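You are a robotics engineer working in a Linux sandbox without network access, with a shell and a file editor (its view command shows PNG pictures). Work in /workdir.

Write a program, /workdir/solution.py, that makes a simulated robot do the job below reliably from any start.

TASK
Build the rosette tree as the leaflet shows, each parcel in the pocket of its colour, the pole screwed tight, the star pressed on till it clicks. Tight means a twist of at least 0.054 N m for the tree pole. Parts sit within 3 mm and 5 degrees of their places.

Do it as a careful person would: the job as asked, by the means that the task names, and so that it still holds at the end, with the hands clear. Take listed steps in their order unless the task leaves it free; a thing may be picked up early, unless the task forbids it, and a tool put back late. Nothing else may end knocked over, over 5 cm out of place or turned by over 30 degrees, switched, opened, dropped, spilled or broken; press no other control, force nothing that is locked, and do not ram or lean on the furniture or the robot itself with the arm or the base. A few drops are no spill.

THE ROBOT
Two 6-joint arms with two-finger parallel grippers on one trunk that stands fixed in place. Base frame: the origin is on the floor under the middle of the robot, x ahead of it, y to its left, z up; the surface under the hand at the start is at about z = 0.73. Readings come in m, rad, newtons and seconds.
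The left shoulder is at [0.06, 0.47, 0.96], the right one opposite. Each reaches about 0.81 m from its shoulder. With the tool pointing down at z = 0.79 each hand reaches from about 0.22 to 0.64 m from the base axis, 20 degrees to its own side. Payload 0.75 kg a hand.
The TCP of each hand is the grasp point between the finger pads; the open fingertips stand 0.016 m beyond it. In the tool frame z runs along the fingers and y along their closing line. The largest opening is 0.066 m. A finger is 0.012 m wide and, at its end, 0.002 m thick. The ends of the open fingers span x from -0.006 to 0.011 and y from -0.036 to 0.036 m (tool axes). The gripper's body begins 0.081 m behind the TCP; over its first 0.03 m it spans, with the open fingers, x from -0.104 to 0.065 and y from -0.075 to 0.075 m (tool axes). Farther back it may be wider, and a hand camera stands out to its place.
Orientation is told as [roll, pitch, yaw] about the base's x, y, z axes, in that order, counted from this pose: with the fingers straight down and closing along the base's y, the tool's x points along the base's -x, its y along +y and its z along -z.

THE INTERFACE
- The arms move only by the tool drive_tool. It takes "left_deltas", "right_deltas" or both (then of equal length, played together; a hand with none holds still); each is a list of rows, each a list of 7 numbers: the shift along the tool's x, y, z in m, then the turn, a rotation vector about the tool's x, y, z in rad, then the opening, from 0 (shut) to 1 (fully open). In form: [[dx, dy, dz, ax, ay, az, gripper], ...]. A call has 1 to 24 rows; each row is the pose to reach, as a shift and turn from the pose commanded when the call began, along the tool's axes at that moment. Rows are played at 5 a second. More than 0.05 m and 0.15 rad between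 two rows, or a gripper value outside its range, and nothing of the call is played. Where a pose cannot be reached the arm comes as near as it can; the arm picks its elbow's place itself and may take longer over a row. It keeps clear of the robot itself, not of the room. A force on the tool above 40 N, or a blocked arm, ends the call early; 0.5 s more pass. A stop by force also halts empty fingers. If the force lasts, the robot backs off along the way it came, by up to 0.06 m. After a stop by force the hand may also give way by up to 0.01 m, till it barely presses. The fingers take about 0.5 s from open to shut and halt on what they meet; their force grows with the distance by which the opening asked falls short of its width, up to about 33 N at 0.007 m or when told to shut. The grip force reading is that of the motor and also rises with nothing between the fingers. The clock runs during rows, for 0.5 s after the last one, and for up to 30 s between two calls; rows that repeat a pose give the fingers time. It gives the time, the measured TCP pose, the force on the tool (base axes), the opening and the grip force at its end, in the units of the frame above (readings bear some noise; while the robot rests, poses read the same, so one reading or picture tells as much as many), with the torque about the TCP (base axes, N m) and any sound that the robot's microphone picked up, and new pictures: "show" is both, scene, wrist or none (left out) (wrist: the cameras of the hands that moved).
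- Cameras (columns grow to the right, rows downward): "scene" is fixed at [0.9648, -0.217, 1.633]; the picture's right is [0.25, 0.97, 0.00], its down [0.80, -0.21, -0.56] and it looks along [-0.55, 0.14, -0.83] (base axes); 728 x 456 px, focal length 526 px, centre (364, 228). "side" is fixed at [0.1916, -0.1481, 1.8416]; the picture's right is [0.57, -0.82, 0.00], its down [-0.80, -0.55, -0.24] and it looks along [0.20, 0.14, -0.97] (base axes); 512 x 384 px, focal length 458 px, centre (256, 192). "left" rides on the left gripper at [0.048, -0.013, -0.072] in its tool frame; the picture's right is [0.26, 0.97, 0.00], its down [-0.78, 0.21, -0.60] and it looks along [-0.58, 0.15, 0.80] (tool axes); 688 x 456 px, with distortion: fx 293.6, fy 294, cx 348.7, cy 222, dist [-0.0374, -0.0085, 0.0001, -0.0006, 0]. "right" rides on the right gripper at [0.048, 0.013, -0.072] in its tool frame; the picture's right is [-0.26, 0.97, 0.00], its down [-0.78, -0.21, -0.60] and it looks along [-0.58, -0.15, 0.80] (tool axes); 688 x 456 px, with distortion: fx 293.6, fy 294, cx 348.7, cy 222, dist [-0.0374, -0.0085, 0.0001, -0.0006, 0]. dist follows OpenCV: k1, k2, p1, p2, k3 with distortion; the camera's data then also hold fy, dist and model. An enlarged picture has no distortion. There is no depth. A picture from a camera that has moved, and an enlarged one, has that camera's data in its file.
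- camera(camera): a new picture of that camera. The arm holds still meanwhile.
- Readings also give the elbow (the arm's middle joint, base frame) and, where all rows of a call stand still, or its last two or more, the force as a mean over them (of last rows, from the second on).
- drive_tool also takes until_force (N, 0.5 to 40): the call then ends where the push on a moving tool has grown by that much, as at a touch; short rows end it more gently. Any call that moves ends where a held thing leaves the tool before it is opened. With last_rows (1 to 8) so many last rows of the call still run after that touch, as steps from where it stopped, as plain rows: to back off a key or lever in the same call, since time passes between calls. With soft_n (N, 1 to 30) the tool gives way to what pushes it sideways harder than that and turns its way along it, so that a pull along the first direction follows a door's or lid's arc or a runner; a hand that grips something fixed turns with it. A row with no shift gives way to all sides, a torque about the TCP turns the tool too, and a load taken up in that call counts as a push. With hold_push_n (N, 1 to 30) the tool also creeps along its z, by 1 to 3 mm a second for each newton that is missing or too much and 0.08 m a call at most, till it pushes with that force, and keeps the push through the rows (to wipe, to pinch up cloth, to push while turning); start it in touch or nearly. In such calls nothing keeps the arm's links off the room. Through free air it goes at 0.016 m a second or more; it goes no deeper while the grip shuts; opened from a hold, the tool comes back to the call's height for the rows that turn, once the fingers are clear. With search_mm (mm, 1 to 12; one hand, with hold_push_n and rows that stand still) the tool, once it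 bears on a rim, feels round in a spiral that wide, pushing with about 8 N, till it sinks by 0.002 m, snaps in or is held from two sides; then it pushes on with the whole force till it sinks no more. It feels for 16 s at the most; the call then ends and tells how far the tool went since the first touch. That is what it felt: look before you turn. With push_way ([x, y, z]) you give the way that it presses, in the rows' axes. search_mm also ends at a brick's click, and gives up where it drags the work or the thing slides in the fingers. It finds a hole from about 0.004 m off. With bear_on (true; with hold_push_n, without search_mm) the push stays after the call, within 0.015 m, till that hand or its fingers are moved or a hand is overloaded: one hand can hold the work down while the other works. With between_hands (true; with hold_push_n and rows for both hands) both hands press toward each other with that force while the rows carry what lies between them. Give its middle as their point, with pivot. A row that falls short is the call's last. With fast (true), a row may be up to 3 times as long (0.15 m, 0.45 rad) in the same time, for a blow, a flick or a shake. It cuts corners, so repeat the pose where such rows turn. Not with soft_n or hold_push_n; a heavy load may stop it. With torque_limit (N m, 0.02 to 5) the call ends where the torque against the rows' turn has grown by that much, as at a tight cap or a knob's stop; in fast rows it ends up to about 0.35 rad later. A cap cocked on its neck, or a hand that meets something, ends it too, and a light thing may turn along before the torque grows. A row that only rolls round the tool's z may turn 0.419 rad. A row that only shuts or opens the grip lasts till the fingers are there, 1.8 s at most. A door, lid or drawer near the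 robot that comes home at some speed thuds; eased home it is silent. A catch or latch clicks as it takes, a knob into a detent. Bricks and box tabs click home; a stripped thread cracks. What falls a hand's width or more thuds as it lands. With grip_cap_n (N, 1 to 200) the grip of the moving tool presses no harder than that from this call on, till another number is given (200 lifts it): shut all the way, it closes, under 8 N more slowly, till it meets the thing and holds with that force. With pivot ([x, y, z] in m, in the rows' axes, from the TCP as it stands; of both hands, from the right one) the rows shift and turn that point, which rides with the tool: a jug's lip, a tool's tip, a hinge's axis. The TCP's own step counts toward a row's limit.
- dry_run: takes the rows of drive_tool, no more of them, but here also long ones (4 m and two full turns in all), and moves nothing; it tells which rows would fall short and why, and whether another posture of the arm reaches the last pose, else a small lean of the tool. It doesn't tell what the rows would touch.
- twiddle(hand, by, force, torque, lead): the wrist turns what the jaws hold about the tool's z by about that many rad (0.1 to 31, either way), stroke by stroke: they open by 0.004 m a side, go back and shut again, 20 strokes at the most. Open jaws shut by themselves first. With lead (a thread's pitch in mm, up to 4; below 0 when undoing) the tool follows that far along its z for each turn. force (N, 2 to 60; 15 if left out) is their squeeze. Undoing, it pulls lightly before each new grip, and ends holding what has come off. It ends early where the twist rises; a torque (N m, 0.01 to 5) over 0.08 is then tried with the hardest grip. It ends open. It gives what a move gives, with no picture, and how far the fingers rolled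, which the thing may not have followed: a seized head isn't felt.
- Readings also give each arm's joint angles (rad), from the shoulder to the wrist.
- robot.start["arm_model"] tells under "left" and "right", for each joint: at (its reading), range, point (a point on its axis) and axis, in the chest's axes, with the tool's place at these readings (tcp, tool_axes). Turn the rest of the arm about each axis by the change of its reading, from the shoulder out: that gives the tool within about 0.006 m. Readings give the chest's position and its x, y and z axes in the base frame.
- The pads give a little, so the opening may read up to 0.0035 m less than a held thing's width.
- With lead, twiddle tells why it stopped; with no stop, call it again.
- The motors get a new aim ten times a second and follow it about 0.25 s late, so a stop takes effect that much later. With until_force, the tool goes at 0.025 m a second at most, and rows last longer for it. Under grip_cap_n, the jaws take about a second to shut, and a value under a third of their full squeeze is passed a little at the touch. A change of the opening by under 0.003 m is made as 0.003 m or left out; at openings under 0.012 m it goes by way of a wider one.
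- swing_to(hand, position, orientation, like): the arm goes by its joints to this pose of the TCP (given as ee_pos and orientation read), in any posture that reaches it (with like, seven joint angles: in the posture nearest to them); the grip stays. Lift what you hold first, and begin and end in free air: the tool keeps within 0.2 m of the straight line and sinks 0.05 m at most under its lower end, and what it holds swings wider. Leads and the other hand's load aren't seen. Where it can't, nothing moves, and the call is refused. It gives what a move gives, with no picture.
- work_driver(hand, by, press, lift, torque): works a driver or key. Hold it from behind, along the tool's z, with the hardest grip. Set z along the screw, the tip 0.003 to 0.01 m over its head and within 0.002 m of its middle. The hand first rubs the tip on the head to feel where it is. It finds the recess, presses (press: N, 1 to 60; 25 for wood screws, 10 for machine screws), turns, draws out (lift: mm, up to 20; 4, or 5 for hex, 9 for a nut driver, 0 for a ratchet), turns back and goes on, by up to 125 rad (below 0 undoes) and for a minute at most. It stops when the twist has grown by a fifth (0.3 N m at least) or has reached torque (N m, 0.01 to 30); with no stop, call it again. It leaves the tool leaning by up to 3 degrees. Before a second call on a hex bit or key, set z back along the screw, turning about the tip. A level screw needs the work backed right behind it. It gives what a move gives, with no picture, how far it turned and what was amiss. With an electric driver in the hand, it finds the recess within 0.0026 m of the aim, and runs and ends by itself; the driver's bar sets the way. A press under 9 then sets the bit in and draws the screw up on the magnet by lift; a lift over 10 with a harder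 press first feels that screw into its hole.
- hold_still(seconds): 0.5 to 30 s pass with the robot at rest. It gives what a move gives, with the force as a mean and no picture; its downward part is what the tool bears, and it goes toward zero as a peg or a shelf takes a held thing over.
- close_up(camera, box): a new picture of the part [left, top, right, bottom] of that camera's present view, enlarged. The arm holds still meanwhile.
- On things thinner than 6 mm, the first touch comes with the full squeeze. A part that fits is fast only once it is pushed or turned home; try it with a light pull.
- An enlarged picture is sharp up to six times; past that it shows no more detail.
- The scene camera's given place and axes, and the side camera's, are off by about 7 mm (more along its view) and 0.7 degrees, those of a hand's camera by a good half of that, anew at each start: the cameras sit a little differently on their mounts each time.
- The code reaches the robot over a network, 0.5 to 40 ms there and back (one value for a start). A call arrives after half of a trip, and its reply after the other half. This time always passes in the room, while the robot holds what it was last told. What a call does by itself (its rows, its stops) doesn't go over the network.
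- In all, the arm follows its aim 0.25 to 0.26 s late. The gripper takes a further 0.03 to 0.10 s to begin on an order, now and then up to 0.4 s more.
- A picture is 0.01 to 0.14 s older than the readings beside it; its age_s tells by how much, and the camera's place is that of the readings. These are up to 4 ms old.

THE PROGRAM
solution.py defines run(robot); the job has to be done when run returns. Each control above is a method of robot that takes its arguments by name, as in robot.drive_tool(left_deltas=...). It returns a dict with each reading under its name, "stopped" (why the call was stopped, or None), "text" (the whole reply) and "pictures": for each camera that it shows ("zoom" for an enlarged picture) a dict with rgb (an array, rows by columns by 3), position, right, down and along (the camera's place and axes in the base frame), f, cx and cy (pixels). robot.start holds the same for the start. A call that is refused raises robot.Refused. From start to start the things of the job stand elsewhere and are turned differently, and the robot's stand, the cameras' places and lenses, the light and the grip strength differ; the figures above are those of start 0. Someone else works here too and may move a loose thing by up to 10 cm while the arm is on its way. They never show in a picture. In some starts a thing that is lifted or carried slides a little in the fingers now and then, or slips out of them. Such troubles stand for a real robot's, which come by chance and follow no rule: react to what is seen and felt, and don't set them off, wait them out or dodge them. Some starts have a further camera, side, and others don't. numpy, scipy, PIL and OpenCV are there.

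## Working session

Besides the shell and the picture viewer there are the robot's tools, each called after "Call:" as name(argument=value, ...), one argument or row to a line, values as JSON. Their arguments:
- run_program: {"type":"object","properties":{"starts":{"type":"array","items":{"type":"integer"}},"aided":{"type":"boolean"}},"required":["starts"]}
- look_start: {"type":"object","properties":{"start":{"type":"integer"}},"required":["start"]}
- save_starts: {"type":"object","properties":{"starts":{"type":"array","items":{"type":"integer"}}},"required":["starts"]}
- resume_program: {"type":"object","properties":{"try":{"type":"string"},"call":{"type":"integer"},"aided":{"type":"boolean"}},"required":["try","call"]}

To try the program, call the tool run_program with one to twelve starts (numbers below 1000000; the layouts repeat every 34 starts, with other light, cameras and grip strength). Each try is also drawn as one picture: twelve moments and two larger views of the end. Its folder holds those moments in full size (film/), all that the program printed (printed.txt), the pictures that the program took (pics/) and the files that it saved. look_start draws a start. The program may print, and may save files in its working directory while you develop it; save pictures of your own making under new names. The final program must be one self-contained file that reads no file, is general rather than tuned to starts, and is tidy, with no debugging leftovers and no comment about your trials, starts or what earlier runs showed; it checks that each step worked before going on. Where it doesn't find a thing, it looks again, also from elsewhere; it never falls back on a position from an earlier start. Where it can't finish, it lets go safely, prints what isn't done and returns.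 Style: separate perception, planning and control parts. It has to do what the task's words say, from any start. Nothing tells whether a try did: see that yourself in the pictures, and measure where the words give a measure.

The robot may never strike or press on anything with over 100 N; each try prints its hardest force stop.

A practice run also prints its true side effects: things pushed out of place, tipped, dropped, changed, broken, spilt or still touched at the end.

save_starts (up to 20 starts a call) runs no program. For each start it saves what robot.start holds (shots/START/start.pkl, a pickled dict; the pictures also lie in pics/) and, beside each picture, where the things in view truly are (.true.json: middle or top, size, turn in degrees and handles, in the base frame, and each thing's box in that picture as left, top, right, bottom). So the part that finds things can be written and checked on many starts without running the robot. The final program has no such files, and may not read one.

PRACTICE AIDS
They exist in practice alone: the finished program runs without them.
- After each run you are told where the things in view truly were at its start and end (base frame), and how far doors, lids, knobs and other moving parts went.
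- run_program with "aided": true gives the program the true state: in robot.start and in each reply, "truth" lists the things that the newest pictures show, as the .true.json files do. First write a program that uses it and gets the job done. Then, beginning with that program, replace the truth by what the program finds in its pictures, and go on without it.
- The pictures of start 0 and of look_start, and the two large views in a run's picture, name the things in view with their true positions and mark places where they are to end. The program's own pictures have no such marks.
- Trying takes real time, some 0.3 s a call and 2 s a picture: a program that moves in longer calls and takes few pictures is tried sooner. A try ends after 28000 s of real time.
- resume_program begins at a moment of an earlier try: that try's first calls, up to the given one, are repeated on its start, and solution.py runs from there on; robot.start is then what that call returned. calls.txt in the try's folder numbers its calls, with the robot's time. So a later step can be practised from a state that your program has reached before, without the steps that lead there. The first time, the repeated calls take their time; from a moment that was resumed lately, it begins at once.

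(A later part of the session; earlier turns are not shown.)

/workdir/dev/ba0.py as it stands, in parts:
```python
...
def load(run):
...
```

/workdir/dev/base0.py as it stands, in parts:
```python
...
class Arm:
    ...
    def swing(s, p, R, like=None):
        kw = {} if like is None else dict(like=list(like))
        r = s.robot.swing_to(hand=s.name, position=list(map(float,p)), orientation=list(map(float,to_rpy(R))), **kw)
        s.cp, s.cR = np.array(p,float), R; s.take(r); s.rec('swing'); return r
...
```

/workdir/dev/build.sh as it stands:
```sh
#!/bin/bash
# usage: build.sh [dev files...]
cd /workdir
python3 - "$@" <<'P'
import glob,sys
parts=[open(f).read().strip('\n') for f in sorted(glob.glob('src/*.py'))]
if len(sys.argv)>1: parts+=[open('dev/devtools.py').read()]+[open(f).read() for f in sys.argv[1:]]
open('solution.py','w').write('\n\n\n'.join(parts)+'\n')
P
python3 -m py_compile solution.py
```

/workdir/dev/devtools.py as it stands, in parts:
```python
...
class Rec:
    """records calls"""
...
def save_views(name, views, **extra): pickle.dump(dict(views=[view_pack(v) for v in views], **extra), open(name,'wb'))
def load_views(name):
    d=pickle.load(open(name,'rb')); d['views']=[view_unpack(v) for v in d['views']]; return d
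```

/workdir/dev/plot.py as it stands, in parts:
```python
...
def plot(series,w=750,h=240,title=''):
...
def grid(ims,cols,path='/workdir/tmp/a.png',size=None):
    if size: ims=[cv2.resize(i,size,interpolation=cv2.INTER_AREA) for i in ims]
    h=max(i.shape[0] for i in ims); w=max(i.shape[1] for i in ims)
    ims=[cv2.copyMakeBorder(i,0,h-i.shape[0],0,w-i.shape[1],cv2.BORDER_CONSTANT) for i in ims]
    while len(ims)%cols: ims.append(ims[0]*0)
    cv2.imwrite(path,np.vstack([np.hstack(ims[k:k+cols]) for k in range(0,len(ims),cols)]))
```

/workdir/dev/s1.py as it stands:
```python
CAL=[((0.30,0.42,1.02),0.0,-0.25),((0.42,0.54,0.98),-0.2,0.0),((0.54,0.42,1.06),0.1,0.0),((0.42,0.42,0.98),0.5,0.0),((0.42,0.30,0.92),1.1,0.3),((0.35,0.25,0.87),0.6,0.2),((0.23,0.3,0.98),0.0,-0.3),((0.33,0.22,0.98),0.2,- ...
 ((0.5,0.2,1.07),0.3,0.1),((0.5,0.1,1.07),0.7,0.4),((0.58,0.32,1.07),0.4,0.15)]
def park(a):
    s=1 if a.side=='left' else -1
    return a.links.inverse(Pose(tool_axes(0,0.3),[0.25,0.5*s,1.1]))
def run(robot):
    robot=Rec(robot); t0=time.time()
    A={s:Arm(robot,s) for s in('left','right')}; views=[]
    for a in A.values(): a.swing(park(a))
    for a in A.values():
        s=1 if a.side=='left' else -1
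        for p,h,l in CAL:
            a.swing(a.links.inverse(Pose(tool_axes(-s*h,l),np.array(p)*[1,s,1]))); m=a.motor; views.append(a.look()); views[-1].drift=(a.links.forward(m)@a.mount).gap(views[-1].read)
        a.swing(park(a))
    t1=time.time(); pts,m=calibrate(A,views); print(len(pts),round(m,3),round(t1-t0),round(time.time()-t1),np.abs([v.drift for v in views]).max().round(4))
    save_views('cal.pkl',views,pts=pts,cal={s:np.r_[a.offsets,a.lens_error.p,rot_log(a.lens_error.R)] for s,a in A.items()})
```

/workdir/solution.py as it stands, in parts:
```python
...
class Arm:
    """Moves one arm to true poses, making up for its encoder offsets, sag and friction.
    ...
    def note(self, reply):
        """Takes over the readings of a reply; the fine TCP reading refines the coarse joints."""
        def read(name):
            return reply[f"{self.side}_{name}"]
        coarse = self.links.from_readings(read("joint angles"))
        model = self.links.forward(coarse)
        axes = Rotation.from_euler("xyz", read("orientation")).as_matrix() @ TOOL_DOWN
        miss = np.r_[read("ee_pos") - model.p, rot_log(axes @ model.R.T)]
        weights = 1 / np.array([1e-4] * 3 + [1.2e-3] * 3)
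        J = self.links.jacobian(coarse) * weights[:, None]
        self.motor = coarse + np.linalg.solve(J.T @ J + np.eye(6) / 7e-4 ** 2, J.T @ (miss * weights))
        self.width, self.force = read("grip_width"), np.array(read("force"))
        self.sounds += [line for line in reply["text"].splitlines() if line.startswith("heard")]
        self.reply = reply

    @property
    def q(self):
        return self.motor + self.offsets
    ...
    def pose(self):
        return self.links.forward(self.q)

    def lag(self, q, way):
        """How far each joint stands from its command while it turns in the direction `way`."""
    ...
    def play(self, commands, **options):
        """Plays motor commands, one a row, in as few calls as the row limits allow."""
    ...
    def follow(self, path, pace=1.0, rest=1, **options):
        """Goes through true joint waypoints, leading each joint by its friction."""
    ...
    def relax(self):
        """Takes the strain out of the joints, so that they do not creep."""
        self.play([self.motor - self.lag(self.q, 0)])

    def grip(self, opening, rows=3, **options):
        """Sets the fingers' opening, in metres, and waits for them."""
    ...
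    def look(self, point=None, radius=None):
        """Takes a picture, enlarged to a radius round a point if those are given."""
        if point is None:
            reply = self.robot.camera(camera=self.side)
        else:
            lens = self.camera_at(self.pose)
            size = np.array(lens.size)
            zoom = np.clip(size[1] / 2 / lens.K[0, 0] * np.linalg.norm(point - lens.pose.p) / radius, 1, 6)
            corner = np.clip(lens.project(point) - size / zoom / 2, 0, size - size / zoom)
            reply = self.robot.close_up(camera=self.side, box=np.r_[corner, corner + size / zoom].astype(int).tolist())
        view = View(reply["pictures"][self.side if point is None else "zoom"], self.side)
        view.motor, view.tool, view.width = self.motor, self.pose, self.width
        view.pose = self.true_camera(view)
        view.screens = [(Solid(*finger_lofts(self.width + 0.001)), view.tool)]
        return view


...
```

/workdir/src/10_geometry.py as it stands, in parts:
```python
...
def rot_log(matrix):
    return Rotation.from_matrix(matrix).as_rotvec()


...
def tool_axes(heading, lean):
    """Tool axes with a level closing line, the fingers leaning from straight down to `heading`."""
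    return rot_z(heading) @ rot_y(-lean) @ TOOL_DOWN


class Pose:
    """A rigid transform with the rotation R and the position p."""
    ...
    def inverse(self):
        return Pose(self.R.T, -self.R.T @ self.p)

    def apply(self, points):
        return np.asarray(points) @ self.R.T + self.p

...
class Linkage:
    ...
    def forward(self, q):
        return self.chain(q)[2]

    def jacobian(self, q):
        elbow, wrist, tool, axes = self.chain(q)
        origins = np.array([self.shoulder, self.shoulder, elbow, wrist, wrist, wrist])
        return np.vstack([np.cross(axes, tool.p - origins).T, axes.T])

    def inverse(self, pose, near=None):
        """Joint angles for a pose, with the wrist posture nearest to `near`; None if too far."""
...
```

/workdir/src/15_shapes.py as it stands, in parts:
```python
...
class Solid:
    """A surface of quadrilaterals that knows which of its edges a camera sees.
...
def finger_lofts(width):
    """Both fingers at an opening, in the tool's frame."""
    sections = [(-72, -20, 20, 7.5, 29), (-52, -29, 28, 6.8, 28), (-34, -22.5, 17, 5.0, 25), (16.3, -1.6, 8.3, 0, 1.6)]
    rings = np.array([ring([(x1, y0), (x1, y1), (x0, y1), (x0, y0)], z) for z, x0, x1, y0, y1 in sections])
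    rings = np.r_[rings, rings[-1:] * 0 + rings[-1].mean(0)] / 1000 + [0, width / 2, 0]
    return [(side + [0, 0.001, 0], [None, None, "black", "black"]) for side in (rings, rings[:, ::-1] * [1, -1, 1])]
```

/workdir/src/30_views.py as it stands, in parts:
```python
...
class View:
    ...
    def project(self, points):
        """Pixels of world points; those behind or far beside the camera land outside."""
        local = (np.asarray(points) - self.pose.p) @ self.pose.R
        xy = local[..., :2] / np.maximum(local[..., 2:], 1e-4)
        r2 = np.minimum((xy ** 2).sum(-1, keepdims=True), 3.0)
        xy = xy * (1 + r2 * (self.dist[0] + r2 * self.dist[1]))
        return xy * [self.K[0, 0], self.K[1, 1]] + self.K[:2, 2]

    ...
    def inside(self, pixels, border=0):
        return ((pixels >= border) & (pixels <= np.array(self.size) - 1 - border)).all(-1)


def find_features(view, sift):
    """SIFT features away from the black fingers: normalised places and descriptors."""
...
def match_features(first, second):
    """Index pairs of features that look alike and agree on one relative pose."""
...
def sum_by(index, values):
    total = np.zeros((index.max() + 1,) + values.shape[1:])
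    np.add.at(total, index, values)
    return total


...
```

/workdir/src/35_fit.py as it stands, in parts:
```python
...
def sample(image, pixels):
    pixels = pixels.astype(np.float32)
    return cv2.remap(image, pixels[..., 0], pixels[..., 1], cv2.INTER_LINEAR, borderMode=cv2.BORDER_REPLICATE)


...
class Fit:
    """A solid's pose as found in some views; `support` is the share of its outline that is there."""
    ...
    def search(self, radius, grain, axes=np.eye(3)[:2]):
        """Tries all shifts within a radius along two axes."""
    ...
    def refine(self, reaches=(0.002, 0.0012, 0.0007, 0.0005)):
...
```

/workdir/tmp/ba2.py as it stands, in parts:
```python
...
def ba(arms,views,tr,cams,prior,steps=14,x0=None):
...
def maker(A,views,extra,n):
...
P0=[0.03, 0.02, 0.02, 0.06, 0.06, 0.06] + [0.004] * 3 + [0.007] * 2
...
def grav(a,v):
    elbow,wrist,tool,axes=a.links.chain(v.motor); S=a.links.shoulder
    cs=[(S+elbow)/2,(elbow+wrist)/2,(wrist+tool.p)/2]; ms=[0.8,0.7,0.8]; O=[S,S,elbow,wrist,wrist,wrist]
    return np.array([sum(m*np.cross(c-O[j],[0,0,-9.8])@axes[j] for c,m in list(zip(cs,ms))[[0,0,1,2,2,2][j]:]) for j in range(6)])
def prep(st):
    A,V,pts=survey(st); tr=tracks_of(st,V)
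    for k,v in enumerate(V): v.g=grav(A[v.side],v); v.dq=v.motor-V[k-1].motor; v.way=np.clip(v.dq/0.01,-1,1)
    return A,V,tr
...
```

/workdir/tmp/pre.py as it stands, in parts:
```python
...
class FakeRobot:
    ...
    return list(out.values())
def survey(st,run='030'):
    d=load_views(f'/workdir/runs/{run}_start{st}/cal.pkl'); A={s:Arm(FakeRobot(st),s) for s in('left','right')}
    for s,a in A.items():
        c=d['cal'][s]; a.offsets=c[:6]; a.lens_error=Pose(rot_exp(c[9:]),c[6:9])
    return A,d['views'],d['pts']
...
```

```bash
cd /workdir && python3 - <<'P'
s=open('dev/s1.py').read()
open('dev/s2.py','w').write(s[:s.index('def run(robot)')]+'''
def run(robot):
    robot=Rec(robot)
    A={s:Arm(robot,s) for s in('left','right')}; views=[]
    for a in A.values(): a.swing(park(a))
    a=A['right']
    def shot(tag):
        v=a.look(); v.tag=tag; v.cmd=a.aim_joints.copy(); v.wrench=np.r_[a.force,a.reply['right_ft_torque']]; views.append(v)
    for p,h,l in CAL[3:]:
        a.swing(a.links.inverse(Pose(tool_axes(h,l),np.array(p)*[1,-1,1]))); shot('cal')
    q0=a.links.inverse(Pose(tool_axes(0.6,0.15),[0.36,-0.15,0.93])); a.swing(q0); shot('home'); base=a.aim_joints.copy()
    for j in range(6):
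        for d in (-0.1,-0.04,0,0.03,0.02,0.01,0,-0.01,-0.03,-0.02,-0.01,0):
            a.play([base+d*np.eye(6)[j]*(1.5 if j==1 else 1)]*3); shot('small%d'%j)
    for j,amp in((0,0.35),(3,0.6),(4,0.5),(5,1.4)):
        for d in (-1.2,-1,-0.75,-0.5,-0.25,0,0.25,0.5,0.75,1,0.5,0):
            a.follow([base+amp*d*np.eye(6)[j]],rest=2); shot('big%d'%j)
    save_views('cal.pkl',views)
''')
P
dev/build.sh dev/s2.py; cat > tmp/t.py <<'P'
exec(open('tmp/pre.py').read())
for st in (0,2,3,7,15,16,17,18):
    A,V,pts=survey(st)
    for s,a in A.items():
        vs=[v for v in V if v.side==s][2:12]; W=[]
        for v in vs:
            v.pose=v.tool.inverse()@v.pose; v.screens=[]
        F=Solid(*finger_lofts(0.066))
        f=Fit(F,vs,Pose(),[.02]*3+[.002]*3,0.002).search(0.008,0.001).refine((0.006,0.004,0.003,0.002,0.0012,0.0007,0.0005))
        print(st,s,'finger',(f.pose.p*1e3).round(1),round(f.support,2),'lens',(a.lens_error.p*1e3).round(1),(rot_log(a.lens_error.R)*1e3).round(1),'off',(a.offsets*1e3).round(0))
P
python3 tmp/t.py
```

```text
0 left finger [ 1.4 -0.3 -1.9] 0.49 lens [0.3 1.8 0.9] [-1.4 -1.5  0. ] off [ -2.   3.   6.   7. -20.  52.]
0 right finger [ 1.3  0.  -0.2] 0.56 lens [-1.7  2.4  0.6] [ 0.5 -1.2  0. ] off [ 36.  11.  -9. -85. -25.  10.]
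2 left finger [ 0.6  0.3 -3.4] 0.51 lens [2.  7.5 2.5] [2.8 0.9 0. ] off [ 13.   5.   1. -34.  -6.  40.]
2 right finger [ 1.  -0.6 -0.7] 0.53 lens [-0.8  0.6 -8.3] [-3.8 -5.9  0. ] off [ 19.  11.  -5. -47. -17.   6.]
3 left finger [ 0.8 -1.4 -5.1] 0.64 lens [ 7.2 -1.1 -9.5] [-3.  -2.3  0. ] off [ 16.  10. -10. -28.  -2. -43.]
3 right finger [ 3.  -0.9 -4. ] 0.47 lens [ 0.4  4.4 -2.2] [ 3.8 -1.   0. ] off [-15.   7.  -5.  33. -13. -24.]
7 left finger [ 2.2 -0.9 -1.3] 0.62 lens [ 4.5 -0.5  4. ] [-4.8  1.7  0. ] off [  0.   3.  -6.   4.  -0. -78.]
7 right finger [ 1.  -0.7 -1.9] 0.45 lens [ 3.4  1.  -3.7] [0.2 3.8 0. ] off [ 15.   5. -10. -38.  -2.  23.]
15 left finger [ 1.   0.4 -1.6] 0.52 lens [-1.1  3.1 -3.3] [-2.9 -0.8  0. ] off [  45.    0.   -4. -124.   30.   14.]
15 right finger [ 1.1 -1.2 -2.3] 0.48 lens [ 2.7  0.  -6.6] [-5.1  5.3  0. ] off [  3.   1.  -1. -11.  11. -13.]
16 left finger [ 2.4 -1.6 -3.9] 0.51 lens [1.  1.2 3.5] [ 0.8 -0.5  0. ] off [-18.  14.  -1.  69. -51. -46.]
16 right finger [ 1.1 -1.6 -2. ] 0.42 lens [-6.4  1.1  0.7] [-4.1  7.6  0. ] off [-15.  10.  -7.  52. -45. -84.]
17 left finger [ 2.7 -1.9 -7.5] 0.57 lens [  8.1  -2.7 -11.3] [-0.  12.9  0. ] off [  4.   4. -15. -28. -18.  28.]
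17 right finger [ 4.2 -1.4 -5.7] 0.5 lens [ 3.8  4.9 -4.7] [-8.5 -0.9  0. ] off [-27.  -1.  -9.  24.  42. -62.]
18 left finger [ 1.8 -1.9 -1.4] 0.61 lens [ 4.4 -2.  -4.5] [-5.2 -2.1  0. ] off [-14.   3.  -1.  14.   6.  19.]
18 right finger [ 1.8 -1.  -2.3] 0.47 lens [1.7 0.9 1.7] [7.3 7.9 0. ] off [ 15.   8.  -6. -62.  43.  25.]
```

Call:
run_program(
  starts=[3],
)

```text
start 3: the program ran to its end; ended at 184 s after 268 calls; force stops 0; side effects: none; picture: runs/031_start3/film.png
truly, at the start (base frame, m): red toy parcel middle [0.36, -0.045, 0.751], turned 138.0 degrees; blue toy parcel middle [0.41, 0.05, 0.751], turned 132.0 degrees; red toy parcel middle [0.304, 0.112, 0.751], turned 97.0 degrees; blue toy parcel middle [0.405, -0.138, 0.751], turned -164.0 degrees; tree trunk middle [0.568, 0.137, 0.764], turned 136.0 degrees; giant green rosette middle [0.589, 0.347, 0.75], turned 149.0 degrees; red spacer bead middle [0.292, 0.214, 0.741], turned -148.0 degrees; huge cream rosette middle [0.635, -0.324, 0.751], turned -113.0 degrees; red spacer bead middle [0.384, 0.227, 0.744], turned -6.0 degrees; large green rosette middle [0.492, -0.167, 0.75], turned -90.0 degrees; red spacer bead middle [0.307, 0.295, 0.744], turned -32.0 degrees; medium cream rosette middle [0.492, 0.14, 0.75], turned -90.0 degrees; red spacer bead middle [0.411, 0.102, 0.744], turned -67.0 degrees; small green rosette middle [0.454, -0.294, 0.75], turned 75.0 degrees; red spacer bead middle [0.402, -0.001, 0.744], turned -95.0 degrees; little cream rosette middle [0.418, 0.354, 0.746], turned 117.0 degrees
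truly, at the end (base frame, m): red toy parcel middle [0.36, -0.045, 0.751], turned 138.0 degrees; blue toy parcel middle [0.41, 0.05, 0.751], turned 132.0 degrees; red toy parcel middle [0.304, 0.112, 0.751], turned 97.0 degrees; blue toy parcel middle [0.405, -0.138, 0.751], turned -164.0 degrees; tree trunk middle [0.568, 0.137, 0.764], turned 136.0 degrees; giant green rosette middle [0.589, 0.347, 0.75], turned 149.0 degrees; red spacer bead middle [0.292, 0.214, 0.741], turned -148.0 degrees; huge cream rosette middle [0.635, -0.324, 0.751], turned -113.0 degrees; red spacer bead middle [0.384, 0.227, 0.744], turned -6.0 degrees; large green rosette middle [0.492, -0.167, 0.75], turned -90.0 degrees; red spacer bead middle [0.307, 0.295, 0.744], turned -32.0 degrees; medium cream rosette middle [0.492, 0.14, 0.75], turned -90.0 degrees; red spacer bead middle [0.411, 0.102, 0.744], turned -67.0 degrees; small green rosette middle [0.454, -0.294, 0.75], turned 75.0 degrees; red spacer bead middle [0.402, -0.001, 0.744], turned -95.0 degrees; little cream rosette middle [0.418, 0.354, 0.746], turned 117.0 degrees
```

```bash
cd /workdir && cat > tmp/t.py <<'P'
exec(open('tmp/ba2.py').read())
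V=load_views('runs/031_start3/cal.pkl')['views']; A={s:Arm(FakeRobot(3),s) for s in('left','right')}
fn='tmp/trk031.pkl'
if not os.path.exists(fn):
    sift = cv2.SIFT_create(1000, contrastThreshold=0.02, enable_precise_upscale=True)
    features = [find_features(view, sift) for view in V]; track_of = {}
    pairs=[(i,j) for i,j in itertools.combinations(range(len(V)),2) if j<13 or i in(12,2,4) or j-i in(1,2,5)]
    for i, j in pairs:
        for a, b in match_features(features[i], features[j]):
            one, other = track_of.setdefault((i, a), {i: a}), track_of.setdefault((j, b), {j: b})
            if not one.keys() & other.keys():
                one.update(other); track_of.update(dict.fromkeys(other.items(), one))
    tracks = [t for t in {id(t): t for t in track_of.values()}.values() if len(t) >= 5]
    seen = [(i, k, features[i][0][a]) for k, track in enumerate(tracks) for i, a in track.items()]
    pickle.dump(tuple(np.array(column) for column in zip(*seen)),open(fn,'wb'))
tr=pickle.load(open(fn,'rb')); print(len(tr[0]),tr[1].max())
for k,v in enumerate(V): v.g=grav(A[v.side],v); v.dq=v.motor-V[k-1].motor; v.way=np.clip(v.dq/0.01,-1,1)
cams=maker(A,V,lambda a,v,k,e,r:0,0)
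x,size,sd,pts,_=ba(A,V,tr,cams,np.tile(P0,2)); print(np.median(size),x[11:]*1e3)
# free poses: alternate PnP and triangulation
P,R=cams(x); P0_,R0_=P.copy(),R.copy(); vo,to,seen=tr; f=V[0].K[0,0]
for it in range(40):
    for which in (0,1):
        off=pts[to]-P[vo]; loc=np.einsum('nji,nj->ni',R[vo],off); d=np.maximum(loc[:,2:],0.03); miss=(loc[:,:2]/d-seen)*f
        sl=np.concatenate([np.tile(np.eye(2),(len(miss),1,1)),-(loc[:,:2]/d)[...,None]],2); Jp=f/d[...,None]*sl@R[vo].transpose(0,2,1)
        s=np.linalg.norm(miss,axis=1); w=((loc[:,2]>0.03)/(1+(s/max(0.5,4*0.8**it))**2)**2/0.06)[:,None,None]
        if which:
            T=(w*Jp).transpose(0,2,1); pts-=np.linalg.solve(sum_by(to,T@Jp)+1e3*np.eye(3),sum_by(to,T@miss[...,None]))[...,0]
        else:
            J=np.concatenate([-Jp,np.cross(Jp,off[:,None])],2); T=(w*J).transpose(0,2,1); W=np.diag([0.002**-2]*3+[0.01**-2]*3)
            dr=np.c_[P-P0_,rot_log(R@R0_.transpose(0,2,1))]
            c=-np.linalg.solve(sum_by(vo,T@J)+W,sum_by(vo,T@miss[...,None])+(dr@W)[...,None])[...,0]; P+=c[:,:3]; R=Rotation.from_rotvec(c[:,3:]).as_matrix()@R
print('free',np.median(s))
dr=np.c_[P-P0_,rot_log(R@R0_.transpose(0,2,1))]; a=A['right']; D=[]
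for k,v in enumerate(V):
    J=a.links.jacobian(v.motor+x[11:17]); J[:3]+=np.cross(J[3:].T,P0_[k]-a.links.forward(v.motor+x[11:17]).p).T; D.append(np.linalg.solve(J,dr[k]))
D=np.array(D); pickle.dump((D,dr,x,P,R),open('tmp/dev031.pkl','wb'))
ims=[]
for tag in ['small%d'%j for j in range(6)]+['big%d'%j for j in(0,3,4,5)]:
    j=int(tag[-1]); I=[k for k,v in enumerate(V) if v.tag==tag]; m=np.array([V[k].motor[j] for k in I]); m-=m.mean()
    ims.append(plot([(m,(D[I,i]-D[I,i].mean())*1e3) for i in [j]],w=500,h=230,title=tag))
grid(ims,3)
P
time python3 tmp/t.py
```

```text
62006 2230
0.27651892783383514 [ -6.1467   5.6791   3.4887  34.7268 -16.6736 -20.5372  -1.1533   4.5189   0.5509   6.7522  -0.3993]
free 0.19572970039833645
real	0m39.688s
user	0m39.064s
sys	0m4.365s
```

View /workdir/tmp/a.png

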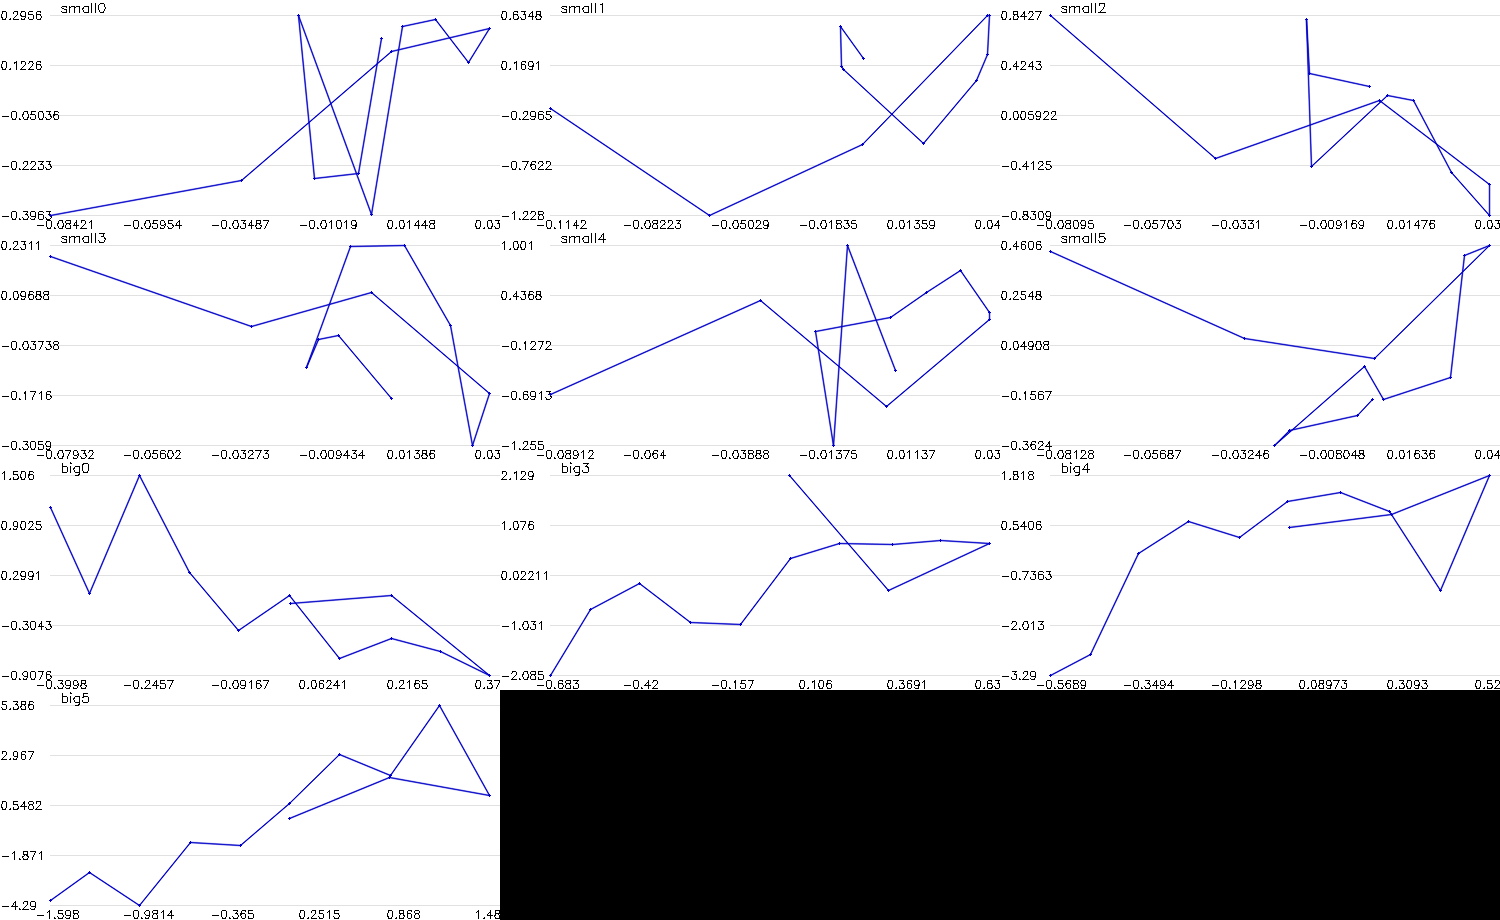

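```bash
cd /workdir && cat > tmp/t.py <<'P'
exec(open('tmp/ba2.py').read())
V=load_views('runs/031_start3/cal.pkl')['views']; A={s:Arm(FakeRobot(3),s) for s in('left','right')}
tr=pickle.load(open('tmp/trk031.pkl','rb'))
keep=tr[0]>=13; cnt=np.bincount(tr[1][keep],minlength=tr[1].max()+1); keep&=cnt[tr[1]]>=4
t2=(tr[0][keep],np.unique(tr[1][keep],return_inverse=True)[1],tr[2][keep])
for k,v in enumerate(V): v.g=grav(A[v.side],v)
x,size,sd,pts,_=ba(A,V,t2,maker(A,V,lambda a,v,k,e,r:0,0),np.tile(P0,2)); print(np.median(size),x[11:]*1e3,sd[11:]*1e3)
print(np.array([np.median(size[t2[0]==k]) for k in range(13,len(V))]).round(1))
x,size,sd,pts,_=ba(A,V,t2,maker(A,V,lambda a,v,k,e,r:r*v.g,0),np.r_[np.tile(P0,2),[0.01,0.005,0.005,0.02,0.02,0.02]]); print('flex',np.median(size),x[11:]*1e3,sd[11:]*1e3)
print(np.array([np.median(size[t2[0]==k]) for k in range(13,len(V))]).round(1))
x,size,sd,pts,_=ba(A,V,tr,maker(A,V,lambda a,v,k,e,r:0,0),np.tile(P0,2)); print('swung',np.array([np.median(size[tr[0]==k]) for k in range(13)]).round(1))
for st in(0,2,3,7,15,16,17,18): print(st,[round(json.load(open(f)).get('age_s',-1),3) for f in sorted(glob.glob(f'runs/030_start{st}/pics/*t.json'))[4:24:4]])
P
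python3 tmp/t.py
```

```text
0.2628393830968901 [-19.9886   4.7919   3.3913  34.7856 -16.013  -20.4499  -1.1701   4.6281   0.8084   7.093   -0.885 ] [2.8672 0.9761 0.8238 0.1293 0.1261 0.0734 0.0378 0.0315 0.0852 0.1068 0.1292]
[0.3 0.3 0.2 0.3 0.3 0.3 0.3 0.2 0.2 0.3 0.3 0.3 0.3 0.4 0.2 0.2 0.3 0.3 0.2 0.2 0.3 0.2 0.3 0.2 0.3 0.3 0.3 0.2 0.2 0.3 0.2 0.2 0.3 0.3 0.3 0.2 0.3 0.2 0.2 0.4 0.4 0.3 0.2 0.2 0.3 0.3 0.2 0.2 0.3
 0.3 0.2 0.3 0.3 0.3 0.3 0.2 0.3 0.3 0.3 0.3 0.2 0.2 0.2 0.2 0.3 0.2 0.2 0.3 0.2 0.2 0.2 0.3 0.5 0.4 0.3 0.4 0.3 0.2 0.3 0.2 0.2 0.3 0.2 0.3 0.2 0.2 0.3 0.2 0.2 0.2 0.2 0.2 0.3 0.2 0.2 0.4 0.3 0.6
 0.2 0.3 0.2 0.3 0.4 0.3 0.4 0.4 0.4 0.2 0.4 0.4 0.4 0.4 0.3 0.2 0.3 0.3 0.4 0.5 0.4 0.2]
flex 0.2633524047199754 [-10.4672   9.3798  -3.1497  34.9548 -14.5502 -20.35    -0.9868   4.6325   0.315    7.1209  -1.4068   0.      -0.1674   0.869   -0.763   -3.2008   0.    ] [ 2.8663  1.6687  1.242   0.1324  0.2586  0.078   0.053   0.0334  0.1352  0.1083  0.1584 10.      0.099   0.1755  0.3379  0.3982 20.    ]
[0.3 0.3 0.2 0.3 0.3 0.3 0.3 0.2 0.2 0.3 0.3 0.3 0.3 0.4 0.2 0.2 0.3 0.2 0.2 0.2 0.3 0.2 0.3 0.2 0.3 0.3 0.3 0.2 0.2 0.3 0.2 0.2 0.3 0.3 0.3 0.2 0.3 0.2 0.2 0.4 0.4 0.3 0.2 0.2 0.3 0.3 0.2 0.2 0.3
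 0.3 0.2 0.3 0.3 0.3 0.3 0.2 0.3 0.3 0.3 0.3 0.2 0.2 0.2 0.2 0.3 0.2 0.3 0.3 0.2 0.2 0.2 0.3 0.5 0.4 0.3 0.4 0.3 0.2 0.3 0.2 0.2 0.3 0.2 0.3 0.2 0.2 0.2 0.2 0.2 0.2 0.2 0.2 0.3 0.3 0.2 0.4 0.3 0.5
 0.2 0.3 0.2 0.3 0.4 0.3 0.5 0.4 0.4 0.2 0.5 0.4 0.4 0.4 0.2 0.2 0.3 0.3 0.4 0.5 0.4 0.2]
swung [1.  0.7 0.4 1.4 0.9 3.5 3.  1.3 0.8 0.6 1.6 2.4 0.9]
0 [0.03, 0.041, 0.021, 0.035, 0.023]
2 [0.026, 0.035, 0.027, 0.04, 0.054]
3 [0.118, 0.108, 0.107, 0.108, 0.122]
7 [0.041, 0.048, 0.044, 0.02, 0.035]
15 [0.045, 0.051, 0.045, 0.039, 0.051]
16 [0.087, 0.091, 0.108, 0.093, 0.106]
17 [0.131, 0.105, 0.123, 0.124, 0.123]
18 [0.021, 0.046, 0.051, 0.028, 0.018]
```

```bash
cd /workdir && python3 - <<'P'
s=open('src/20_control.py').read()
s=s.replace("        self.reply = reply\n\n    @property\n    def q","        self.reply, self.rested = reply, False\n\n    @property\n    def q")
s=s.replace('''        self.play([self.motor - self.lag(self.q, 0)])
''','''        self.play([self.motor - self.lag(self.q, 0)])
        self.rested = True
''')
s=s.replace('''        """Takes a picture, enlarged to a radius round a point if those are given."""
''','''        """Takes a picture at rest, enlarged to a radius round a point if those are given."""
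        if not self.rested:
            self.relax()
''')
open('src/20_control.py','w').write(s)
P
cat > tmp/t.py <<'P'
exec(open('tmp/ba2.py').read())
for st in (0,2,3,7,15,16,17,18):
    A,V,tr=prep(st); n=len(V)
    P1=[0.03, 0.02, 0.02, 0.06, 0.06, 0.06] + [0.003] * 3 + [0.007] * 2
    cams=maker(A,V,lambda a,v,k,e,r:r[:6]*v.way+r[6+6*k:12+6*k],0)
    x,size,sd,pts,_=ba(A,V,tr,cams,np.r_[np.tile(P1,2),[0.005]*6,np.tile([.001,.001,.001,.004,.004,.004],n)],steps=16)
    P,R=cams(x)
    for v,p,r in zip(V,P,R):
        T=Pose(r,p); v.tool=T@v.pose.inverse()@v.tool; v.pose=T
    good=sum_by(tr[1],1.0*(size<1))>=3
    cal={s:np.r_[e[:9],e[9:11],0] for s,e in zip(('left','right'),x[:22].reshape(2,-1))}
    for v in V: del v.g,v.dq,v.way
    os.makedirs(f'runs/900_start{st}',exist_ok=True); save_views(f'runs/900_start{st}/cal.pkl',V,pts=pts[good],cal=cal); print(st,np.median(size),good.sum())
P
python3 tmp/t.py; mkdir -p data && mv runs/900_* data/ && sed -i "s#def survey(st,run='030'):#def survey(st,run='900'):#; s#/workdir/runs/{run}_start{st}/cal.pkl#/workdir/data/{run}_start{st}/cal.pkl#" tmp/pre.py
cat > tmp/t.py <<'P'
exec(open('tmp/pre.py').read())
A,V,pts=survey(18)
grid([cv2.resize(v.rgb[::-1,::-1,::-1],None,fx=0.45,fy=0.45,interpolation=cv2.INTER_AREA) for v in V],5)
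P
python3 tmp/t.py
```

```text
0 0.25549685808878486 864
2 0.27319631730456734 858
3 0.24584512313303902 779
7 0.2584760493592214 774
15 0.2542298125807891 802
16 0.2746478393512078 959
17 0.2419089645341346 712
18 0.258318616710041 861
```

View /workdir/tmp/a.png

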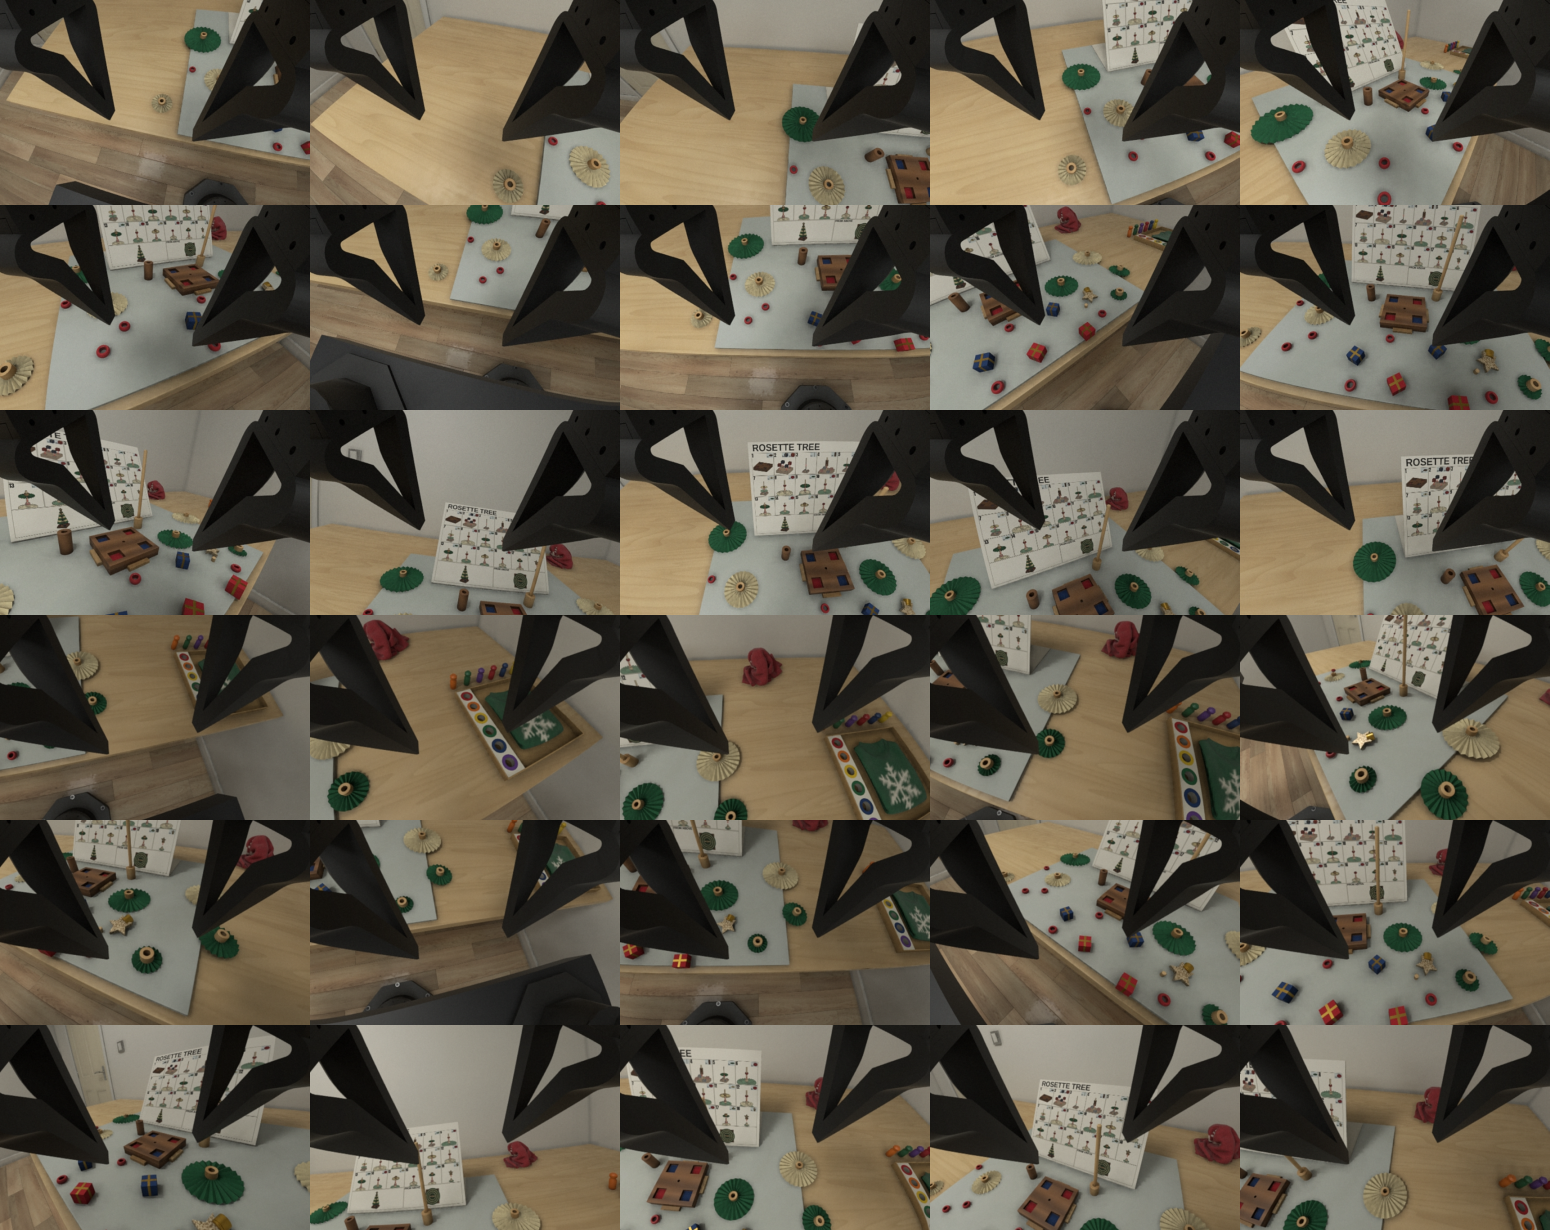

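```bash
cd /workdir && cat > tmp/t.py <<'P'
exec(open('tmp/pre.py').read())
import time
xs=np.arange(0.15,0.85,0.001); ys=np.arange(-0.68,0.58,0.001)
def finger_mask(v):
    m=np.ones(v.size[::-1],np.uint8)
    for solid,pose in v.screens:
        for q in v.project(pose.apply(solid.quads)): cv2.fillConvexPoly(m,np.clip(q,-3000,3000).astype(np.int32),0)
    return cv2.erode(m,np.ones((25,25)))
ims=[]
for st in (3,17):
    A,V,pts=survey(st); t=time.time()
    P=np.stack(np.broadcast_arrays(xs[:,None],ys[None],0.748),-1); S=0; W=0
    C=np.random.default_rng(0).uniform([0.35,-0.25,0.739],[0.6,0.1,0.739],(3000,3)); bal={}
    for s in A:
        L=[]
        for v in V:
            if v.side==s:
                v.mask=finger_mask(v); px=v.project(C); ok=v.inside(px); px=px[ok].astype(int); c=v.rgb[px[:,1],px[:,0]][v.mask[px[:,1],px[:,0]]>0]; L.append(np.log(c+5.0))
        L=np.concatenate(L); bal[s]=np.median(L-L[:,1:2],0); print(s,bal[s])
    for v in V:
        px=v.project(P).astype(np.float32); d=P-v.pose.p; r=np.linalg.norm(d,axis=2); cosv=-d[...,2]/r
        w=sample(v.mask.astype(np.float32),px)*v.inside(px,3)*cosv**6/r**3
        im=np.log(sample(v.rgb,px)+5.0)-bal[v.side]
        lum=im.mean(2); ref=np.average(lum,weights=w+1e-9); S=S+w[...,None]*(im-ref); W=W+w
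    im=np.exp(S/(W[...,None]+1e-9))*140; print(time.time()-t)
    im=np.ascontiguousarray(np.clip(im,0,255).astype(np.uint8)[::-1,::-1,::-1])
    for p in pts[pts[:,2]>0.79]: cv2.circle(im,(int((0.58-p[1])*1e3),int((0.85-p[0])*1e3)),2,(0,int((p[2]-0.79)*1000),255),-1)
    ims.append(im)
grid(ims,1)
P
python3 tmp/t.py
```

```text
left [-0.0667  0.      0.0395]
right [-0.0963  0.      0.068 ]
6.2937586307525635
left [-0.0157  0.     -0.0375]
right [-0.0062  0.     -0.073 ]
5.22351336479187
```

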